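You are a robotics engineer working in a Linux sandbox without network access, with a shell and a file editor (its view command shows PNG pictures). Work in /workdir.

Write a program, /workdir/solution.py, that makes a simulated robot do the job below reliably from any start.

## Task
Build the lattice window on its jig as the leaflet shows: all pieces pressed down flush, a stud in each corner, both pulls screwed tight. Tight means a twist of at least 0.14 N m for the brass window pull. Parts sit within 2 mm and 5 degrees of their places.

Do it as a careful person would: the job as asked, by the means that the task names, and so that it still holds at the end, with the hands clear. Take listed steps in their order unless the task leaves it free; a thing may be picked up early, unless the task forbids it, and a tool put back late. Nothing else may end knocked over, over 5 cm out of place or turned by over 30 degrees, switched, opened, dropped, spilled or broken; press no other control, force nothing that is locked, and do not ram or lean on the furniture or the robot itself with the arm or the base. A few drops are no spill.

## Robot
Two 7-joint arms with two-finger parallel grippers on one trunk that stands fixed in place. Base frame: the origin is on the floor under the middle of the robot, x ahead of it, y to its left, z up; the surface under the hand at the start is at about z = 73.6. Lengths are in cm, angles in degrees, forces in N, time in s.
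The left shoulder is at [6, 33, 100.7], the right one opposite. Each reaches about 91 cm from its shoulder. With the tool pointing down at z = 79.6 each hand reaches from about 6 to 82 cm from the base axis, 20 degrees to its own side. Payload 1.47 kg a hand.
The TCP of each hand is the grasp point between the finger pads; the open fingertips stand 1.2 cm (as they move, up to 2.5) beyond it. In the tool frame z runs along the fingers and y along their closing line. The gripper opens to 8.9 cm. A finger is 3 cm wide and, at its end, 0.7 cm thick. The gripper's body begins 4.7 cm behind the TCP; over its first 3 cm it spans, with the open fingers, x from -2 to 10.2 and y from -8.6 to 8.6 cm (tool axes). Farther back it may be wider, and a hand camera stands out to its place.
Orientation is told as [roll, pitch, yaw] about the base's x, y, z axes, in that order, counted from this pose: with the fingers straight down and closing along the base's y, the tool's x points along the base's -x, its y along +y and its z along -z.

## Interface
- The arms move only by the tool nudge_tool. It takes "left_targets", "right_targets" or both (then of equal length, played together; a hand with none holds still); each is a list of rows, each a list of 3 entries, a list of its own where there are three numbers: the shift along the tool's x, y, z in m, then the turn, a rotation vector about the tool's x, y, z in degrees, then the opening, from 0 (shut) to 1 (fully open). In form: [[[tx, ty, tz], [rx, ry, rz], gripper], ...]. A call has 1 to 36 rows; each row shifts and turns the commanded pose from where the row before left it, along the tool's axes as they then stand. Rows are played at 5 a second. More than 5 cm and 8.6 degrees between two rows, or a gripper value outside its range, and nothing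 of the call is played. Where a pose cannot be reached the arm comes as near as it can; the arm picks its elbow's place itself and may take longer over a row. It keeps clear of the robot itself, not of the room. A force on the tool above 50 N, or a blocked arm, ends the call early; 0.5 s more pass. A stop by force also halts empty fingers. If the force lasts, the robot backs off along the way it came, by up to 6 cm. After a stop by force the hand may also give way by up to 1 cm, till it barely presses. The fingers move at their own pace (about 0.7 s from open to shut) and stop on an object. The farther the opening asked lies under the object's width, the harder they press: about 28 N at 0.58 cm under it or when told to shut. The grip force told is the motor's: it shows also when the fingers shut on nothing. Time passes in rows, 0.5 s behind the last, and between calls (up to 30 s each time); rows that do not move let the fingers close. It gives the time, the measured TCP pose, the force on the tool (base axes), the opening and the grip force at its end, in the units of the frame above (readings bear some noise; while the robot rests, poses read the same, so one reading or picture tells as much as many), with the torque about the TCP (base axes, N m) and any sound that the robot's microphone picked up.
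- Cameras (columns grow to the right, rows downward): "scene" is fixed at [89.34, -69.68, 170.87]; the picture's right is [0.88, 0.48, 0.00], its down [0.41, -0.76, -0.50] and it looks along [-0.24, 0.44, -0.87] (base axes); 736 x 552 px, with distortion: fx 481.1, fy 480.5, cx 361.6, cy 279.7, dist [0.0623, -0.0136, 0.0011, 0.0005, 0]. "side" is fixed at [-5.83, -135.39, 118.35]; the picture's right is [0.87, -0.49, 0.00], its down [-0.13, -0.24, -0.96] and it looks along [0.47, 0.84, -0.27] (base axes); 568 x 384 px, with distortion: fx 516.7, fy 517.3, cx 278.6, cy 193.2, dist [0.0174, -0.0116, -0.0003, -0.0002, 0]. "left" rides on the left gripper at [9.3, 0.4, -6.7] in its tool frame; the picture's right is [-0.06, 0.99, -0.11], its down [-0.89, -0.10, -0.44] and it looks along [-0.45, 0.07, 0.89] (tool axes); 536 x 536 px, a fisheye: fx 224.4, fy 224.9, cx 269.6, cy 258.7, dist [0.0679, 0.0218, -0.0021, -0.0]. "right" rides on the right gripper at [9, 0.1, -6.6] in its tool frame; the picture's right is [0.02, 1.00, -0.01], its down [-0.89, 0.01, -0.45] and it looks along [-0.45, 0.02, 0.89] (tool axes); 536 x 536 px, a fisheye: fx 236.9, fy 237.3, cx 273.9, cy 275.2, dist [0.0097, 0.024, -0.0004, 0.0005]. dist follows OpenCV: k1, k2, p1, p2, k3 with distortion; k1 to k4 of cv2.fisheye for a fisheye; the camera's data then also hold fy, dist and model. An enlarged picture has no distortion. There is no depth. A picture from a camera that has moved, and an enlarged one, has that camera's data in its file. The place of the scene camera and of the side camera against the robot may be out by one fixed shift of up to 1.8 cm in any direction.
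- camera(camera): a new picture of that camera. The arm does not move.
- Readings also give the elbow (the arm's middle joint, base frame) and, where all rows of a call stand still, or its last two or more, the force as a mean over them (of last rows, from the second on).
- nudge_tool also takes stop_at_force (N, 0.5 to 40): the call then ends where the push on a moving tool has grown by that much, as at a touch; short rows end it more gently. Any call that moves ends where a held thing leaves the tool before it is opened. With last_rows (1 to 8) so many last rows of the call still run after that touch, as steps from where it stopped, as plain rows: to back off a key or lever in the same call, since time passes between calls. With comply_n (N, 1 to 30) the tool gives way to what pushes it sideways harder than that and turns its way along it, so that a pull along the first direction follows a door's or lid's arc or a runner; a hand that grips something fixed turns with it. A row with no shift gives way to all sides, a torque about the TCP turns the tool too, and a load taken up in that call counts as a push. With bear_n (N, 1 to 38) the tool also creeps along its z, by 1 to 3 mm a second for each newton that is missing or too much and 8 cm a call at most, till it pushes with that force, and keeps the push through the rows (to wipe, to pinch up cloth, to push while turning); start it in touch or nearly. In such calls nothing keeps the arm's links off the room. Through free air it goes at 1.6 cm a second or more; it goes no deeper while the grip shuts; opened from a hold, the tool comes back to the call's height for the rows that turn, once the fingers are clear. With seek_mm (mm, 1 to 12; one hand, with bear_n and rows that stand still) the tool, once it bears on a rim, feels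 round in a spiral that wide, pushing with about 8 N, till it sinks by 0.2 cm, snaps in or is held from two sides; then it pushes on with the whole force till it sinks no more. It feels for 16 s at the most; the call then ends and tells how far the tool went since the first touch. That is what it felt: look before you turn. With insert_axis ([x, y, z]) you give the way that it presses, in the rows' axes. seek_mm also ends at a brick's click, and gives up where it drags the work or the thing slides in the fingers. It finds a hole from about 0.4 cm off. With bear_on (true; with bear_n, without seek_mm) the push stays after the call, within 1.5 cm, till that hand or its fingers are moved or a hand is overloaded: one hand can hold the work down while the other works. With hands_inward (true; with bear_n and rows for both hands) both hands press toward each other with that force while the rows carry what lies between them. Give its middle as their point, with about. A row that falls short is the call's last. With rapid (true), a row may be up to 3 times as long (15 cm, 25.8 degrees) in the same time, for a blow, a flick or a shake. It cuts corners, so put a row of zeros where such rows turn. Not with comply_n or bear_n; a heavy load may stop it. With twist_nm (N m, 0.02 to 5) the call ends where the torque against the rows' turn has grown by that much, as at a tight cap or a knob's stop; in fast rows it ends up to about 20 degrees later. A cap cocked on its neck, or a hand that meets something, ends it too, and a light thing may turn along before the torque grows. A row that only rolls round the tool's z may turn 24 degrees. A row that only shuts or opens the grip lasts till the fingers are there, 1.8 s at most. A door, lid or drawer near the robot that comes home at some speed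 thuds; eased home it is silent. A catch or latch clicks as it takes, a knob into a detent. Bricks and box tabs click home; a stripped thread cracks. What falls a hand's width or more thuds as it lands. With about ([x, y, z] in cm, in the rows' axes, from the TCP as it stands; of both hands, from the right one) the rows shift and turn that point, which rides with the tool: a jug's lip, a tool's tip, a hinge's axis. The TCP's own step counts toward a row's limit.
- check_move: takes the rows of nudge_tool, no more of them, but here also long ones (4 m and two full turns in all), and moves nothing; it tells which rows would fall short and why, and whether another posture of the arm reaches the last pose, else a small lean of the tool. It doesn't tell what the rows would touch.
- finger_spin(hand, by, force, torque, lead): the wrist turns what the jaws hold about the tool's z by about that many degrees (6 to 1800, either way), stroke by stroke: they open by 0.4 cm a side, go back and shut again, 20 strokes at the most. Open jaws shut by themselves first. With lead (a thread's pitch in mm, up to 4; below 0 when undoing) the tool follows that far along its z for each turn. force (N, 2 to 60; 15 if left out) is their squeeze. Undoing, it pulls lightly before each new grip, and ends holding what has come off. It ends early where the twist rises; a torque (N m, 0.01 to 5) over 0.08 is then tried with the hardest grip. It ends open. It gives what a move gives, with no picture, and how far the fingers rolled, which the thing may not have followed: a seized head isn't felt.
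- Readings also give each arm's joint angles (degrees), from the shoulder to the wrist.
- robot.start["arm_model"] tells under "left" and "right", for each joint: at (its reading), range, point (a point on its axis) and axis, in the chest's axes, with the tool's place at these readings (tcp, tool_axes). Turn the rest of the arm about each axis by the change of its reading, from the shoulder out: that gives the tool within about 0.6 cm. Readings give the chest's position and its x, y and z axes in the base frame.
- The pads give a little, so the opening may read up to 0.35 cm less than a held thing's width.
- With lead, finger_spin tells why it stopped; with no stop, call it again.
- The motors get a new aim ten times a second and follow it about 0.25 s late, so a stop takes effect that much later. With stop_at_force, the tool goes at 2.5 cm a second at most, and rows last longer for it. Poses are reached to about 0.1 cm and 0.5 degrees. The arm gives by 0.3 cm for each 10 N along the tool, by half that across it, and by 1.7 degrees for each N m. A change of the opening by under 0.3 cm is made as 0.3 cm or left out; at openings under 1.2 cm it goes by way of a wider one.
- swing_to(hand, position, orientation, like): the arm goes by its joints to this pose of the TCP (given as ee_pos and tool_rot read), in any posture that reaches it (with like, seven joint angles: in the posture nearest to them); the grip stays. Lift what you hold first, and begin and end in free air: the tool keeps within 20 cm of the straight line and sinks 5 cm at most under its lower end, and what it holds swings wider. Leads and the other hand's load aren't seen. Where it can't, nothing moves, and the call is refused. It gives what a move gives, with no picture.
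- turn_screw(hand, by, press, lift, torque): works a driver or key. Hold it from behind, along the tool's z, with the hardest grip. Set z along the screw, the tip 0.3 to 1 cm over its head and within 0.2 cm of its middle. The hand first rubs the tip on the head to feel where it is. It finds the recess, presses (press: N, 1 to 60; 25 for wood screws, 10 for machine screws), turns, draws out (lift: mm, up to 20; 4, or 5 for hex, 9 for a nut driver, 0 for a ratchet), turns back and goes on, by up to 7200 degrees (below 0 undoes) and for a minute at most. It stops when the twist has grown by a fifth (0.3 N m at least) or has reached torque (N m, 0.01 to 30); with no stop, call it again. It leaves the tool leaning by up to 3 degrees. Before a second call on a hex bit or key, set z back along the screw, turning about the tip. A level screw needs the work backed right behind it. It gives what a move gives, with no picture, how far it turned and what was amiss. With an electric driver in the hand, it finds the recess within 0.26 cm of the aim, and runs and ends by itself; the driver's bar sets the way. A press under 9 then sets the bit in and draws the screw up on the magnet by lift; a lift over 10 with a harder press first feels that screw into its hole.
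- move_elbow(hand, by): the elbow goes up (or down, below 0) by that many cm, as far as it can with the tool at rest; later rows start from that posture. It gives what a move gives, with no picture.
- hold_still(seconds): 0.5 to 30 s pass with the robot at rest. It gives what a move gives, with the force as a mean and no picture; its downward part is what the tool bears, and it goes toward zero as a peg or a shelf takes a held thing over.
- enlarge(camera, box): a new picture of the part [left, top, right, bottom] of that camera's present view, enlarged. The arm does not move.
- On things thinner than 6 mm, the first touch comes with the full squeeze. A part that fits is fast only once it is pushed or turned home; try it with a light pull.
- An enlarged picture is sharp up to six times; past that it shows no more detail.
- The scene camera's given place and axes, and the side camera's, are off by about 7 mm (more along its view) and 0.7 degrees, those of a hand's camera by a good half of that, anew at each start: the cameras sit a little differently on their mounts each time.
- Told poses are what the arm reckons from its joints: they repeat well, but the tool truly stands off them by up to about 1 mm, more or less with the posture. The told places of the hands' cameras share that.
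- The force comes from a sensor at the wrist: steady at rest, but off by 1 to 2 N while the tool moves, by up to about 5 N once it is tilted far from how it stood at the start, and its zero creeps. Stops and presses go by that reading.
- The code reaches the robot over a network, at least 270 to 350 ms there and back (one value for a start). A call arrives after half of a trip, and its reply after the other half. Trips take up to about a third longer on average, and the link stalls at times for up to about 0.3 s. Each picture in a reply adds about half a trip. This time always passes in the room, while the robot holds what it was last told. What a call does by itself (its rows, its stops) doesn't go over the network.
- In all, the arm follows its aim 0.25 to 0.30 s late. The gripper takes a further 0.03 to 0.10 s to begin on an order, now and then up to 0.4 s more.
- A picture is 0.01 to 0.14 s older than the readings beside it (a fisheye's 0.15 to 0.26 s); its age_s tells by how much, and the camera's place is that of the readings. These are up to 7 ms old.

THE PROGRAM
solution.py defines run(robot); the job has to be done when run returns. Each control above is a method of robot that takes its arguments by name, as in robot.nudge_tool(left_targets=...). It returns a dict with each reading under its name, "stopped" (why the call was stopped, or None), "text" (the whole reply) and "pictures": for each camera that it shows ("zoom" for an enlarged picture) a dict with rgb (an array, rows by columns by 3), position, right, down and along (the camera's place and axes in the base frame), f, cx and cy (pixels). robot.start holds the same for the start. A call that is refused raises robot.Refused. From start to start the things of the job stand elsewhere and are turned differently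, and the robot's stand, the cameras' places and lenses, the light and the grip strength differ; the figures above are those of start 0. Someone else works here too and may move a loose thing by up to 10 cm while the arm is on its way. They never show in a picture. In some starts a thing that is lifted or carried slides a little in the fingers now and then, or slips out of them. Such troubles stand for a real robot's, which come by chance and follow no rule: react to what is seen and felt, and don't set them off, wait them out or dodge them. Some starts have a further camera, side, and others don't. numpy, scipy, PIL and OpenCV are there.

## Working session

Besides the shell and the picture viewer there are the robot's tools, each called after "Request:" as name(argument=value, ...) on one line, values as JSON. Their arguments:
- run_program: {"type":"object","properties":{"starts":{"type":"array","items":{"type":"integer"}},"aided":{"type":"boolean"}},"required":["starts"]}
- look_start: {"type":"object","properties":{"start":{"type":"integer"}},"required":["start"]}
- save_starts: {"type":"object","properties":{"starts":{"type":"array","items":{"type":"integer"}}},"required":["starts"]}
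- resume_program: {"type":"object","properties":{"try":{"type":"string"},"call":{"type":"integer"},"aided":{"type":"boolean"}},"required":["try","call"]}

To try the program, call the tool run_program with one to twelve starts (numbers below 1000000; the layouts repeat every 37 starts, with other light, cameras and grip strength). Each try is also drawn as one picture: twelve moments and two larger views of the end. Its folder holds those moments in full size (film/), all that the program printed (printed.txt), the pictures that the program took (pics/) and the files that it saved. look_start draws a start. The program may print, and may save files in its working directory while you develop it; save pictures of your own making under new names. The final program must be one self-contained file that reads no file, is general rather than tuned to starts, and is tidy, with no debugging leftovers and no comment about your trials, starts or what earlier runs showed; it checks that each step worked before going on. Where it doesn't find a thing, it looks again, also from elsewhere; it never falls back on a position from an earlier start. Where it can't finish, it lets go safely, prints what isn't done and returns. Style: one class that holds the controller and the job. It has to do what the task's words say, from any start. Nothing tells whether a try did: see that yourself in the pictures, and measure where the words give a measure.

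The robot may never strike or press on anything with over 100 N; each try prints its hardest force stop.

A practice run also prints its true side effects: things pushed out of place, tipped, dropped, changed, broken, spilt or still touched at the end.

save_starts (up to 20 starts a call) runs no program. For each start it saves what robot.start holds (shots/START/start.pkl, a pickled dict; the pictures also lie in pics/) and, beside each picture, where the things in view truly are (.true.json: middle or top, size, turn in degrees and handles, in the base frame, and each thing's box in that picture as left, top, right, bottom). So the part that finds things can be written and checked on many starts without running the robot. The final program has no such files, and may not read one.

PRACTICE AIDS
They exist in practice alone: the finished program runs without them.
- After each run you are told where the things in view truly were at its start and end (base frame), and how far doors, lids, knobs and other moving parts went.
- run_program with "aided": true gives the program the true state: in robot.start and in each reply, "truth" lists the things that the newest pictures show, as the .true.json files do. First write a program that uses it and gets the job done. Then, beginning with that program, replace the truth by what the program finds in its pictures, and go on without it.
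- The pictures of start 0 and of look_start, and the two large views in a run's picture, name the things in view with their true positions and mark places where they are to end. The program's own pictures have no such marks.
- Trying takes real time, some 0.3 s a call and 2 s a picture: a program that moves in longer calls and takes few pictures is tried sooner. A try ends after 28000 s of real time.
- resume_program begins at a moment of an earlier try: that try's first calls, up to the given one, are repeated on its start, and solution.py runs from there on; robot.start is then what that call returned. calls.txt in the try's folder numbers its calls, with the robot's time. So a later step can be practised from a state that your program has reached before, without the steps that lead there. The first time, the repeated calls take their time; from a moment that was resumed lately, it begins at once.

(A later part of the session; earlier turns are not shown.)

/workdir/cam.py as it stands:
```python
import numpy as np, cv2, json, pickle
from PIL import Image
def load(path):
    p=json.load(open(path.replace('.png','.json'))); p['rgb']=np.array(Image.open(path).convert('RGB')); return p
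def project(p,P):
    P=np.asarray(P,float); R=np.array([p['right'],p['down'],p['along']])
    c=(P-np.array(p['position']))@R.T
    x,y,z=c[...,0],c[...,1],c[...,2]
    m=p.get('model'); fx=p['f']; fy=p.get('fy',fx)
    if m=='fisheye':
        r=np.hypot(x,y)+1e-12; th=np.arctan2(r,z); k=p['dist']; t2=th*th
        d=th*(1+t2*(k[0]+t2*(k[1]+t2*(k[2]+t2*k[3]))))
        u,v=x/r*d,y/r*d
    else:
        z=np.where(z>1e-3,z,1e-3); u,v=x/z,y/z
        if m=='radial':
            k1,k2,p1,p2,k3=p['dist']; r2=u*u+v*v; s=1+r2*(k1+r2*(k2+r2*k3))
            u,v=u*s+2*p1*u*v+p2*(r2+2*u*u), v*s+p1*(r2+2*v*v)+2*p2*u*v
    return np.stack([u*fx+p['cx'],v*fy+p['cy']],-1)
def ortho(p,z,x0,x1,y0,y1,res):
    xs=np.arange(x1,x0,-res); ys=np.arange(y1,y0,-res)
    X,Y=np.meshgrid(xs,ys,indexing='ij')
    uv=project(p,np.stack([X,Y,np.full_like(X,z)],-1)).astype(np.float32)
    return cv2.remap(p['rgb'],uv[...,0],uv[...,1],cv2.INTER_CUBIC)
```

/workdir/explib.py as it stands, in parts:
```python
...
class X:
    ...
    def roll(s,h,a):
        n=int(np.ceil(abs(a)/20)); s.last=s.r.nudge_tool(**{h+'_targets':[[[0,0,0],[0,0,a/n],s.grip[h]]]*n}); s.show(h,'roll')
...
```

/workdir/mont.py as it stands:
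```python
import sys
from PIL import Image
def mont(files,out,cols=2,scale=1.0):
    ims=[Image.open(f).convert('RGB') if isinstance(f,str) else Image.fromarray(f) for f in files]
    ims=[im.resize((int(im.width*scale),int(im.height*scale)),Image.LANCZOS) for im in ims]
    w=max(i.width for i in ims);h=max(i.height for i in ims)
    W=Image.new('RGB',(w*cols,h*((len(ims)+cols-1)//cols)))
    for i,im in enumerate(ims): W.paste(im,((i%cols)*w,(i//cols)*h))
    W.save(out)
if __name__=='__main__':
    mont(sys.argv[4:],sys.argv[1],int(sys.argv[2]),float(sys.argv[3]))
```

View /workdir/m1.png

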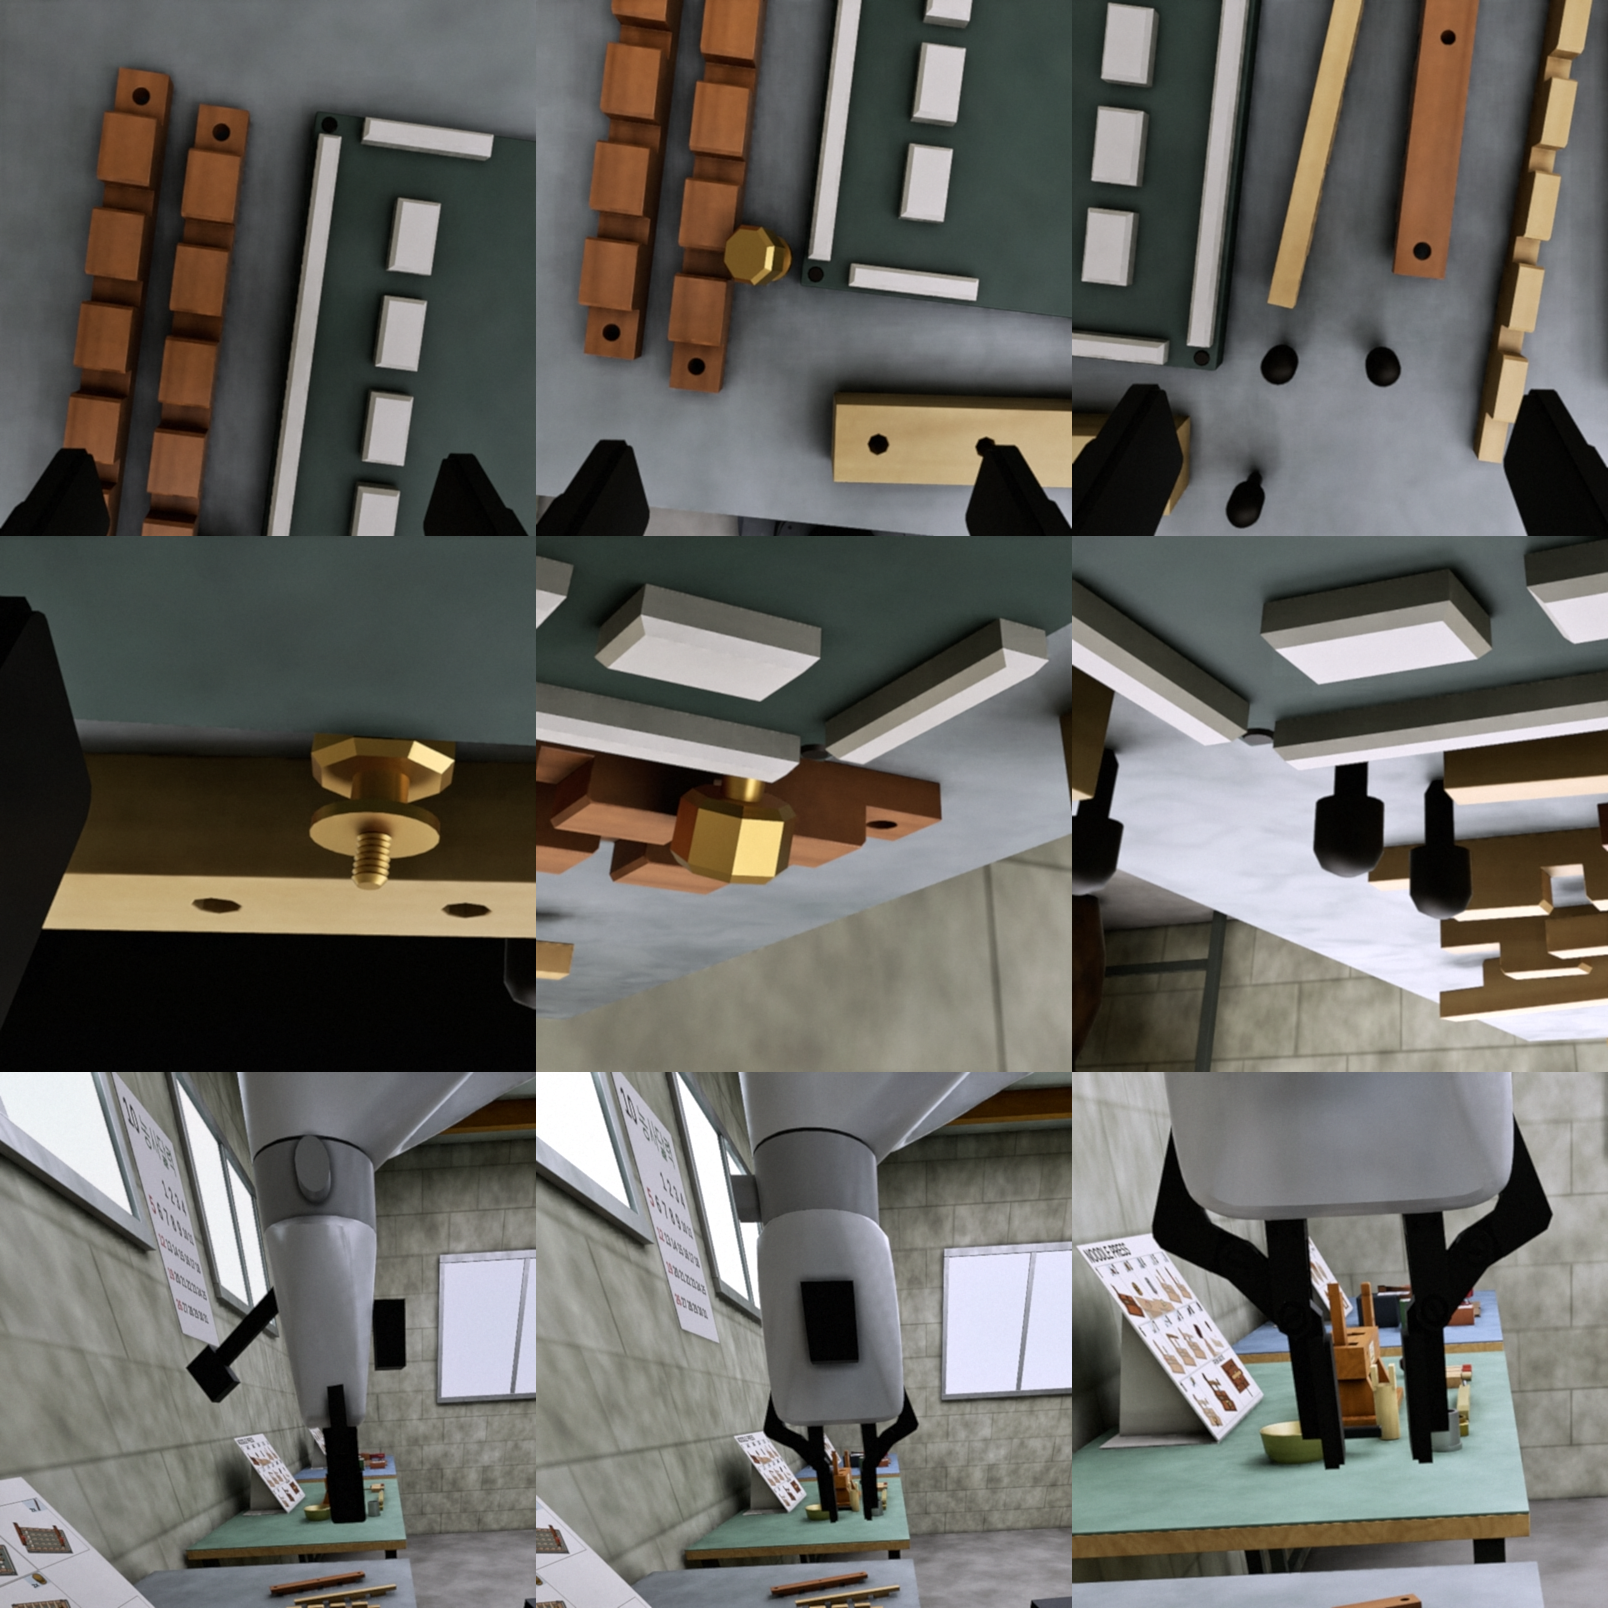

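```bash
cd /workdir
python3 - <<'EOF'
from cam import *
import glob
fs=sorted(glob.glob('/workdir/runs/005_start0/pics/*_zoom.png'))+sorted(glob.glob('/workdir/runs/004_start0/pics/*_zoom.png'))
print([f[-12:-9] for f in fs])
def back(p,uv,z):
    d=np.array([(uv[0]-p['cx'])/p['f'],(uv[1]-p['cy'])/p['f'],1])@np.array([p['right'],p['down'],p['along']]); o=np.array(p['position'])
    return o+d*(z-o[2])/d[2]
for f in fs[:3]+fs[10:12]:
    p=load(f); g=p['rgb'].astype(float); m=(g.min(2)>175)&(g[...,0]-g[...,2]>-2)&(g[...,0]-g[...,2]<25)
    m=cv2.morphologyEx(m.astype(np.uint8),cv2.MORPH_CLOSE,np.ones((3,3)))
    cs,_=cv2.findContours(m,cv2.RETR_EXTERNAL,cv2.CHAIN_APPROX_NONE)
    print(f[-12:],end=' ')
    for c in cs:
        if len(c)<40: continue
        P=np.array([back(p,q[0],75.5)[:2] for q in c],np.float32); r=cv2.minAreaRect(P); print(np.round(r[0],2),np.round(sorted(r[1]),2),round(r[2]%90,1),end='|')
    print()
EOF
```

```text
['005', '008', '010', '013', '015', '018', '084', '087', '088', '091', '012', '018', '024', '030', '036', '042', '048', '054', '107', '108']
005_zoom.png [60.34  6.36] [0.59 1.18] 82.1|[60.84  1.55] [1.72 2.22] 84.1|[65.03  1.12] [1.73 3.17] 84.2|[69.76  0.72] [1.9  3.23] 83.7|[74.44  0.22] [1.88 3.23] 84.1|[76.02  4.66] [0.68 5.94] 84.2|[79.14 -0.31] [0.93 5.93] 84.7|
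008_zoom.png [55.99  2.1 ] [0.94 6.08] 85.3|[60.76  1.6 ] [1.96 3.35] 83.8|[65.44  1.12] [1.98 3.35] 83.8|[68.89  0.76] [0.91 1.97] 84.0|[63.12  5.97] [ 0.86 12.06] 84.0|
010_zoom.png [ 53.72 -20.28] [0.77 4.19] 86.2|[ 58.53 -19.86] [1.9  3.14] 83.8|[ 63.23 -20.22] [1.66 3.22] 83.0|[ 67.93 -20.73] [1.67 3.25] 83.8|[ 62.04 -24.89] [ 0.88 16.16] 83.8|
012_zoom.png [ 38.57 -39.83] [1.11 1.88] 90.0|[ 39.14 -36.31] [1.68 1.85] 21.0|[ 53.71 -19.81] [0.73 5.81] 83.6|[56.01  2.39] [0.79 5.93] 85.0|[ 58.41 -20.32] [1.74 3.15] 83.9|[60.72  1.91] [1.84 3.15] 84.2|[ 63.04 -20.77] [1.77 3.21] 83.6|[65.38  1.42] [1.83 3.12] 84.0|[ 67.7  -21.27] [1.8  3.26] 82.1|[69.98  0.95] [1.82 3.18] 84.0|[ 72.35 -21.75] [1.82 3.34] 80.7|[ 64.92 -25.66] [ 0.79 22.2 ] 83.8|[74.64  0.46] [1.83 3.2 ] 83.7|[ 77.05 -22.16] [0.93 5.97] 84.5|[68.17  5.77] [ 0.87 22.13] 84.0|[7.93e+01 1.00e-02] [0.92 5.96] 84.5|[ 90.4  -20.07] [16.83 35.84] 2.7|
018_zoom.png [ 53.59 -19.72] [0.81 5.92] 85.1|[55.9  2.5] [0.92 5.73] 86.3|[ 58.33 -20.22] [1.77 3.13] 84.0|[60.75  2.18] [1.99 3.33] 84.1|[ 63.05 -20.7 ] [1.82 3.27] 83.0|[65.4  1.7] [1.98 3.29] 83.8|[ 67.74 -21.12] [1.94 3.31] 83.7|[70.05  1.2 ] [1.98 3.28] 83.9|[ 72.41 -21.65] [1.89 3.35] 82.4|[ 65.9  -25.68] [ 0.75 20.44] 84.0|[74.73  0.71] [1.98 3.34] 83.7|[ 77.12 -22.08] [1.   6.04] 84.2|[76.92  4.64] [0.35 4.64] 88.6|[79.42  0.22] [0.98 6.08] 84.1|[ 83.85 -32.94] [0.62 1.32] 78.6|[ 87.3  -23.85] [ 3.79 21.36] 78.6|
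```

```bash
mkdir -p /workdir/src; cd /workdir; cat > src/a_geometry.py <<'EOF'
"""Builds the lattice window on its jig with a two-armed robot.

Lengths are in cm, angles in degrees and poses are 4 x 4 matrices. Every part
is a set of convex solids, and is located by fitting its outline to the
pictures of the hand cameras.
"""
import itertools
from types import SimpleNamespace as Record

import cv2
import numpy as np
from scipy import ndimage
from scipy.spatial.transform import Rotation

X, Y, Z = np.eye(3)
inverse = np.linalg.inv
norm = np.linalg.norm


# ---------------------------------------------------------------- geometry

def shift(x, y, z):
    pose = np.eye(4)
    pose[:3, 3] = x, y, z
    return pose


def turn(vector):
    """The pose that turns by a rotation vector."""
    pose = np.eye(4)
    pose[:3, :3] = cv2.Rodrigues(np.radians(np.asarray(vector, float)))[0]
    return pose


def turn_of(pose):
    return Rotation.from_matrix(pose[:3, :3]).as_rotvec(degrees=True)


def turn_between(a, b):
    """The smallest rotation vector that takes direction a to direction b."""
    axis = np.cross(a, b)
    angle = np.degrees(np.arctan2(norm(axis), np.dot(a, b)))
    if norm(axis) < 1e-9:
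        axis = np.cross(a, X if abs(a[0]) < 0.9 else Y)
    return axis / norm(axis) * angle


def angle_between(a, b):
    return norm(turn_between(a, b))


def heading(vector):
    return np.degrees(np.arctan2(vector[1], vector[0]))


def wrap(angle):
    return (angle + 180) % 360 - 180


def apply(pose, points):
    return np.asarray(points, float) @ pose[:3, :3].T + pose[:3, 3]


def raised(pose, height):
    return shift(0, 0, height) @ pose


def nudged(pose, change):
    """The pose shifted and turned by six numbers, in its own axes."""
    return pose @ shift(*change[:3]) @ turn(change[3:6])


def box(xs, ys, zs):
    return np.array(list(itertools.product(xs, ys, zs)), float)


def lathe(*rings):
    """A round convex solid from (radius, height) rings."""
    angles = np.arange(20) * np.pi / 10
    return np.array([[r * np.cos(a), r * np.sin(a), z] for r, z in rings for a in angles])


EOF
cat > src/c_vision.py <<'EOF'
# ---------------------------------------------------------------- pictures

def camera_pose(picture):
    pose = shift(*picture["position"])
    axes = np.column_stack([picture["right"], picture["down"], picture["along"]])
    pose[:3, :3] = Rotation.from_matrix(axes).as_matrix()
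    return pose


def make_view(picture):
    """A picture with its camera and a channel and a mask for each material."""
    rgb = cv2.GaussianBlur(picture["rgb"].astype(np.float32), (0, 0), 0.7)
    red, green, blue = cv2.split(rgb)
    high, low = rgb.max(2), rgb.min(2)
    grey = (low > 0.72 * high) & (low > 45)
    if grey.sum() < 100:
        grey = np.ones_like(grey)
    grey &= low >= np.percentile(low[grey], 40)
    blue = blue * float(np.percentile(red[grey] / (blue[grey] + 1), 35))
    level = max(float(np.median(low[grey])), 100.0)
    warmth = (red - blue) / (red + blue + 25)
    channels = {"warm": red - blue, "white": low, "dark": -np.minimum(high, 0.8 * level)}
    masks = {"warm": warmth > 0.17, "dark": high < 0.27 * level}
    lens = {key: value for key, value in picture.items() if key != "rgb"}
    pose = camera_pose(picture)
    return Record(lens=lens, told=pose, pose=pose, rgb=rgb, level=level, channels=channels,
                  masks=masks, clear=np.ones(low.shape, bool))


def project(view, points, pose=None):
    """The pixels at which points of the base frame appear."""
    pose = view.pose if pose is None else pose
    x, y, z = np.moveaxis((np.asarray(points) - pose[:3, 3]) @ pose[:3, :3], -1, 0)
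    lens = view.lens
    if lens.get("model") == "fisheye":
        radius = np.hypot(x, y) + 1e-9
        angle = np.minimum(np.arctan2(radius, z), 1.6)
        scale = angle * np.polyval([*lens["dist"][::-1], 1], angle ** 2) / radius
    else:
        scale = 1 / np.maximum(z, 0.05 * np.hypot(x, y) + 1e-6)
        if lens.get("model") == "radial":
            square = np.minimum((x * x + y * y) * scale ** 2, 2)
            scale = scale * (1 + square * (lens["dist"][0] + square * lens["dist"][1]))
    return np.stack([x * scale * lens["f"] + lens["cx"],
                     y * scale * lens.get("fy", lens["f"]) + lens["cy"]], -1)


def sample(image, pixels):
    """An image's values at a list or grid of pixels; zero outside it."""
    pixels = np.asarray(pixels, np.float32)
    if pixels.size == 0:
        return np.zeros(pixels.shape[:-1], np.float32)
    values = cv2.remap(np.asarray(image, np.float32), pixels.reshape(len(pixels), -1, 2),
                       None, cv2.INTER_LINEAR)
    return values.reshape(pixels.shape[:-1] + image.shape[2:])


def grown(mask, pixels):
    disc = cv2.getStructuringElement(cv2.MORPH_ELLIPSE, (2 * pixels + 1, 2 * pixels + 1))
    return cv2.dilate(mask.astype(np.uint8), disc) > 0


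def rim(view, solid, spacing):
    """Points along the outline of a convex solid, and the outline's direction at each."""
    rays = solid - view.pose[:3, 3]
    middle = (rays / norm(rays, axis=1, keepdims=True)).mean(0)
    local = rays @ turn(turn_between(Z, middle))[:3, :3]
    flat = local[:, :2] / np.maximum(local[:, 2:], 1e-3) * 1000
    corners = solid[cv2.convexHull(flat.astype(np.float32), returnPoints=False).ravel()]
    sides = np.roll(corners, -1, 0) - corners
    counts = np.ceil(norm(sides, axis=1) / spacing + 1e-6).astype(int)
    side = np.repeat(np.arange(len(corners)), counts)
    steps = sides[side] / counts[side, None]
    index = np.arange(len(side)) - (np.cumsum(counts) - counts)[side]
    return corners[side] + steps * index[:, None], steps


def silhouette(view, solids, pose=np.eye(4)):
    mask = np.zeros(view.clear.shape, np.uint8)
    for solid in solids:
        pixels = project(view, rim(view, apply(pose, solid), 1.0)[0])
        cv2.fillPoly(mask, [np.round(pixels * 8).astype(np.int32)], 1, shift=3)
    return mask > 0


def match_outline(view, shape, pose, reach, hidden=None):
    """Pairs points on a shape's outline with the picture's edges, within reach (cm) of them."""
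    rims = [rim(view, apply(pose, solid), shape.spacing) for solid in shape.solids]
    steps = np.vstack([step for _, step in rims])
    points = np.vstack([start for start, _ in rims]) + steps / 2
    pixels = project(view, points)
    along = project(view, points + 0.05 * steps) - pixels
    normals = along[:, ::-1] * [1, -1] / (norm(along, axis=1, keepdims=True) + 1e-12)
    usable = view.clear if hidden is None else view.clear & ~hidden
    keep = sample(silhouette(view, shape.solids, pose), pixels + 2 * normals) < 0.5
    keep &= sample(usable, pixels) > 0.99
    points, pixels, normals = points[keep], pixels[keep], normals[keep]
    match = Record(view=view, points=points, pixels=pixels, normals=normals, sought=len(points))
    if not len(points):
        return match
    limit = np.clip(reach * view.lens["f"] / norm(points - view.pose[:3, 3], axis=1), 2.5, 60)
    offsets = np.arange(-np.ceil(limit.max()) - 2, np.ceil(limit.max()) + 2.1, 0.5)
    lines = pixels[:, None] + offsets[:, None] * normals[:, None]
    profile = sample(view.channels[shape.material], lines)
    valid = sample(usable, lines) > 0.99
    drop = (profile[:, :-4] - profile[:, 4:]) * (valid[:, :-4] & valid[:, 4:])
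    before, here, after = drop[:, :-2], drop[:, 1:-1], drop[:, 2:]
    offsets = offsets[3:-3]
    nearness = 1 - 0.6 * (offsets / limit[:, None]) ** 2
    score = here * nearness * ((here >= before) & (here >= after) & (nearness >= 0.4))
    row, best = np.arange(len(points)), score.argmax(1)
    before, here, after = before[row, best], here[row, best], after[row, best]
    offset = offsets[best] + 0.25 * (after - before) / np.maximum(2 * here - before - after, 1e-3)
    found = (score[row, best] > 0) & (here > max(7, 0.25 * np.percentile(here, 80)))
    match.points = apply(inverse(pose), points[found])
    match.pixels = (pixels + offset[:, None] * normals)[found]
    match.normals = normals[found]
    return match


def misses(match, pose, camera=None):
    """By how many pixels each matched point lies outside its edge."""
    pixels = project(match.view, apply(pose, match.points), camera)
    return ((pixels - match.pixels) * match.normals).sum(1)


def solve(residuals, values, spread, steps=3):
    """Robust least squares on pixel residuals; each value is expected within its spread of zero."""
    values, spread = np.array(values, float), np.maximum(spread, 1e-4)
    for _ in range(steps):
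        miss = residuals(values)
        if len(miss) < 6:
            break
        slopes = np.column_stack([(residuals(values + 1e-3 * step) - miss) * 1e3
                                  for step in np.eye(len(values))])
        scale = max(0.7, 1.5 * np.median(np.abs(miss)))
        weights = 0.2 / scale ** 2 / (1 + (miss / (2 * scale)) ** 2) ** 2
        normal = slopes.T @ (slopes * weights[:, None]) + np.diag(spread ** -2.0)
        values -= np.linalg.solve(normal, slopes.T @ (weights * miss) + values / spread ** 2)
    return values


def fit_shape(views, shape, pose, spread, reaches=(0.6, 0.3, 0.15), hidden=None):
    """Refines a pose; also gives the share of the visible outline that lies on edges."""
    hidden = hidden or [None] * len(views)
    change = np.zeros(7)

    def residuals(values):
        moved = nudged(pose, values)
        return np.concatenate([misses(match, moved) for match in matches]) + values[6]

    for reach in reaches:
        matches = [match_outline(view, shape, nudged(pose, change), reach, mask)
                   for view, mask in zip(views, hidden)]
        change = solve(residuals, change, [*spread, 0.15])
    sought = max(sum(match.sought for match in matches), 15)
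    return nudged(pose, change), (np.abs(residuals(change)) < shape.slack).sum() / sought


EOF
cat > dev.py <<'EOF'
import glob, json, os
from PIL import Image
for f in sorted(glob.glob('/workdir/src/*.py')): exec(compile(open(f).read(),f,'exec'))
from mont import mont
np.set_printoptions(precision=2,suppress=True,linewidth=160)
def loadpic(path):
    p=json.load(open(path.replace('.png','.json'))); p['rgb']=np.array(Image.open(path).convert('RGB')); return p
def draw(view,items,scale=1,img=None):
    im=np.ascontiguousarray(view.rgb.astype(np.uint8)) if img is None else img
    im=cv2.resize(im,None,fx=scale,fy=scale,interpolation=cv2.INTER_CUBIC)
    for solids,pose in items:
        for s in solids:
            px=(project(view,rim(view,apply(pose,s),0.5)[0])+0.5)*scale-0.5
            cv2.polylines(im,[np.round(px*8).astype(np.int32)],True,(0,255,255),1,cv2.LINE_AA,3)
    return im
EOF
cat > meas.py <<'EOF'
from dev import *
fs=sorted(glob.glob('runs/005_start0/pics/*_zoom.png'))[:6]+sorted(glob.glob('runs/004_start0/pics/*_zoom.png'))[:8]+sorted(glob.glob('runs/004_start0/pics/*_right.png'))[1:]
views=[make_view(loadpic(f)) for f in fs]
def guides(d):
    h,c=0.8+d[0],0.25+d[1]; S=[]
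    def fr(x0,x1,y0,y1,a=1,b=1,e=1,f=1): return np.vstack([box((x0,x1),(y0,y1),(h-c,)),box((x0+c*a,x1-c*b),(y0+c*e,y1-c*f),(h,))])
    for u in (2.3,6.9): S.append(fr(u*(1+d[2]/7)-1.68-d[3],u*(1+d[2]/7)+1.68+d[3],10+d[4],12+d[5]))
    S.append(fr(11.02+d[6],12.02+d[7],8+d[8],14+d[9]))
    S=[s*[a,b,1] for s in S for a in(1,-1) for b in (1,-1)]
    S+= [fr(-11-d[10],11+d[10],15.02+d[11],16.02+d[12])*[1,b,1] for b in (1,-1)]
    return Record(solids=S,spacing=0.4,material='white',slack=1.5)
J0=shift(66.5,-9.9,74.8)@turn([0,0,-6]); val=np.zeros(11); d=np.zeros(13); G=guides(d)
use=[v for i,v in enumerate(views) if i not in (3,4,5)]
for reach in (0.9,0.6,0.4,0.25,0.15,0.15):
    J=nudged(J0,[*val[6:9],0,0,val[9]])
    for v in views: v.pose=nudged(v.told,val)
    M=[match_outline(v,G,J,reach) for v in use]
    res=lambda x:np.concatenate([misses(m,nudged(J0,[*x[6:9],0,0,x[9]]),nudged(m.view.told,x)) for m in M])+x[10]
    val=solve(res,val,[.4,.4,.4,.5,.5,.5,2,2,.02,3,.3])
    print(val,np.median(abs(res(val))))
J=nudged(J0,[*val[6:9],0,0,val[9]])
for v in views:
    v.pose=nudged(v.told,val); P,q=fit_shape([v],G,J,[.2,.2,.2,.05,.05,.1]); print((P-J)[:3,3],round(q,2),end=' ')
import pickle; pickle.dump((val,J),open('cal0.pkl','wb'))
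mont([draw(views[i],[(G.solids,J)],1.3) for i in (1,4,5,22)],'m1.png',2)
EOF
python3 meas.py
```

```text
[-0.12 -0.05  0.58  0.05 -0.05 -0.34  0.03  0.21 -0.06  0.41  0.22] 0.2222606129006407
[-0.13 -0.05  0.6   0.06 -0.04 -0.33  0.03  0.22 -0.08  0.41  0.21] 0.20840398650531267
[-0.13 -0.05  0.6   0.06 -0.04 -0.33  0.03  0.22 -0.08  0.41  0.21] 0.20783950932929024
[-0.13 -0.05  0.6   0.06 -0.04 -0.33  0.03  0.22 -0.08  0.41  0.21] 0.2082678094524265
[-0.13 -0.05  0.6   0.06 -0.04 -0.33  0.03  0.22 -0.08  0.41  0.21] 0.20841466164663222
[-0.13 -0.05  0.6   0.06 -0.04 -0.33  0.03  0.22 -0.08  0.41  0.21] 0.20809973265367532
[ 0.01 -0.01  0.03] 1.0 [-0.03 -0.02  0.03] 1.0 [ 0. -0. -0.] 1.0 [0. 0. 0.] 0.0 [ 0.03 -0.01  0.04] 1.0 [ 0.03 -0.05  0.  ] 0.94 [ 0.   -0.01 -0.01] 1.0 [-0.01  0.04 -0.  ] 0.98 [-0.01 -0.02 -0.  ] 1.0 [0.02 0.   0.01] 0.95 [0.01 0.01 0.01] 1.0 [-0.04  0.01 -0.  ] 1.0 [-0.    0.02 -0.01] 1.0 [-0.01 -0.01  0.01] 0.99 [ 0.02  0.01 -0.  ] 1.0 [ 0.01  0.06 -0.01] 0.97 [ 0.   -0.02 -0.01] 1.0 [-0.03  0.01  0.01] 0.93 [ 0.02 -0.02 -0.03] 0.99 [-0.03  0.01 -0.01] 1.0 [ 0.    0.04 -0.05] 0.92 [-0.01 -0.01  0.03] 0.99 [0.02 0.01 0.  ] 0.81 
```

View /workdir/m1.png

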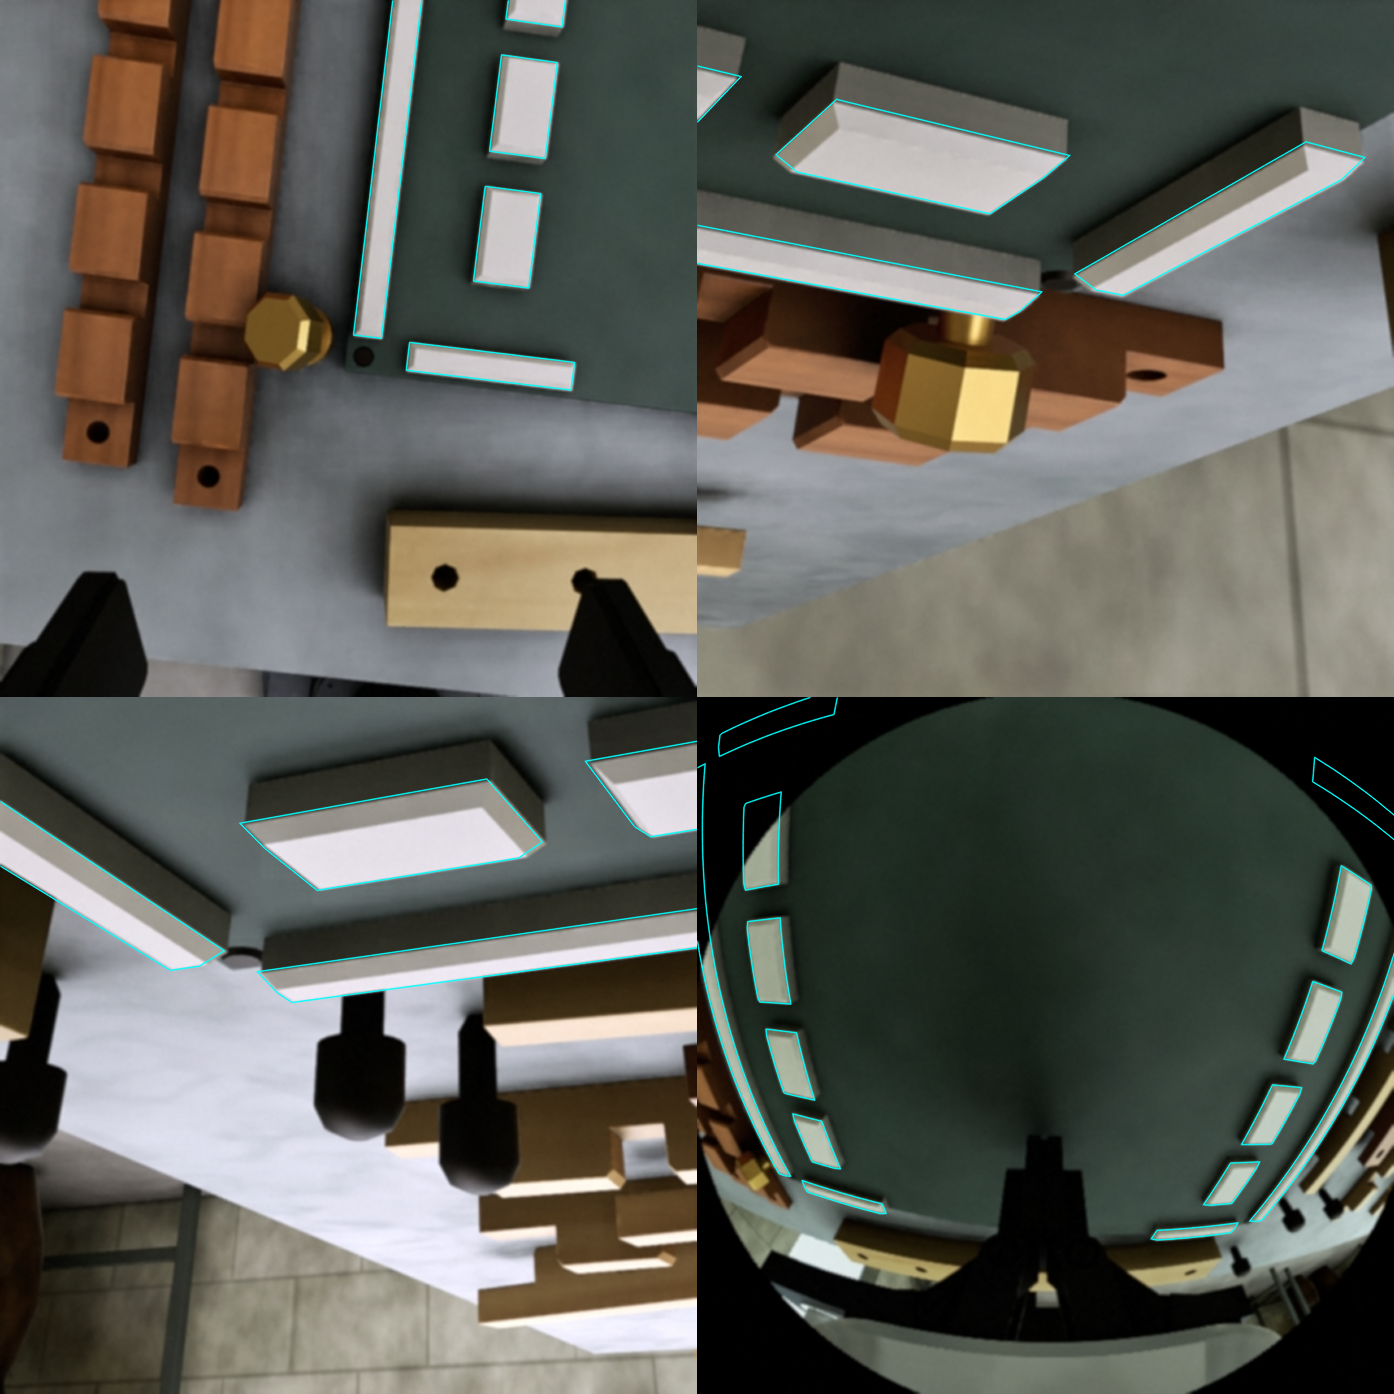

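```bash
cd /workdir; cat > meas2.py <<'EOF'
from dev import *
import pickle; val,J=pickle.load(open('cal0.pkl','rb'))
fs=sorted(glob.glob('runs/005_start0/pics/*_zoom.png'))[:6]+sorted(glob.glob('runs/004_start0/pics/*_zoom.png'))[:8]
views=[make_view(loadpic(f)) for f in fs]
for v in views: v.pose=nudged(v.told,val)
def ray(v,uv): d=v.pose[:3,:3]@[(uv[0]-v.lens['cx'])/v.lens['f'],(uv[1]-v.lens['cy'])/v.lens['f'],1]; return v.pose[:3,3],d/norm(d)
def tri(*a):
    A=sum(np.eye(3)-np.outer(d,d) for o,d in a); return np.linalg.solve(A,sum((np.eye(3)-np.outer(d,d))@o for o,d in a))
def plane(v,o,a,b,w,h,s=100):
    U,V=np.meshgrid(np.arange(-w*s,w*s)/s,np.arange(h*s,-0.5*s,-1)/s)
    im=np.clip(sample(v.rgb,project(v,o+U[...,None]*a+V[...,None]*b))*1.3,0,255).astype(np.uint8)
    for k in np.arange(-w,w,.5): im[::4,int(round((k+w)*s))]=(0,255,255) if k%1==0 else (0,120,255)
    for k in np.arange(0,h,.5): im[int(round((h-k)*s)),::4]=(0,255,255) if k%1==0 else (0,120,255)
    return im
def prof(v,xy):
    o=np.array([*xy,73.58]); a=np.cross(o-v.pose[:3,3],Z); return plane(v,o,a/norm(a),Z,2,4.5)
tip=tri(ray(views[3],(370,345)),ray(views[11],(297,344))); print('tip',tip)
top=tri(ray(views[4],(196,335)),ray(views[1],(215,256))); print('top',top)
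hole=tri(ray(views[3],(216,369)),ray(views[11],(313,402))); print('hole',hole)
def on(v,uv,z): o,d=ray(v,uv); return o+d*(z-o[2])/d[2]
H=np.array([on(views[11],p,hole[2]) for p in ((115,397),(183,399),(249,401),(313,402),(378,404),(442,406))]); print(H[:,:2].T)
a=H[0]-H[-1];a/=norm(a)
ims=[prof(views[3],tip[:2]),prof(views[4],top[:2]),prof(views[5],(53.4,-32.6))]
c=lambda d:np.array([np.cos(np.radians(d)),np.sin(np.radians(d)),0])
r=[plane(views[11],H.mean(0)-2*np.cross(Z,a),a,np.cross(Z,a),15,4.5,40), plane(views[13],np.array([65.6,11.3,75.38])-1.5*c(84),c(-6),c(84),15,3.5,40), plane(views[12],np.array([68.5,-35.3,75.38])-1.5*c(84),c(-6),c(84),15,3.5,40)]
Image.fromarray(np.vstack([np.hstack(ims)]+r)).save('m1.png')
EOF
python3 meas2.py
```

```text
tip [52.88 -9.62 76.57]
top [57.1   9.75 76.55]
hole [49.47 -8.63 76.72]
[[ 48.85  48.77  48.68  48.67  48.58  48.49]
 [  3.39  -1.43  -6.18 -10.84 -15.64 -20.43]]
```

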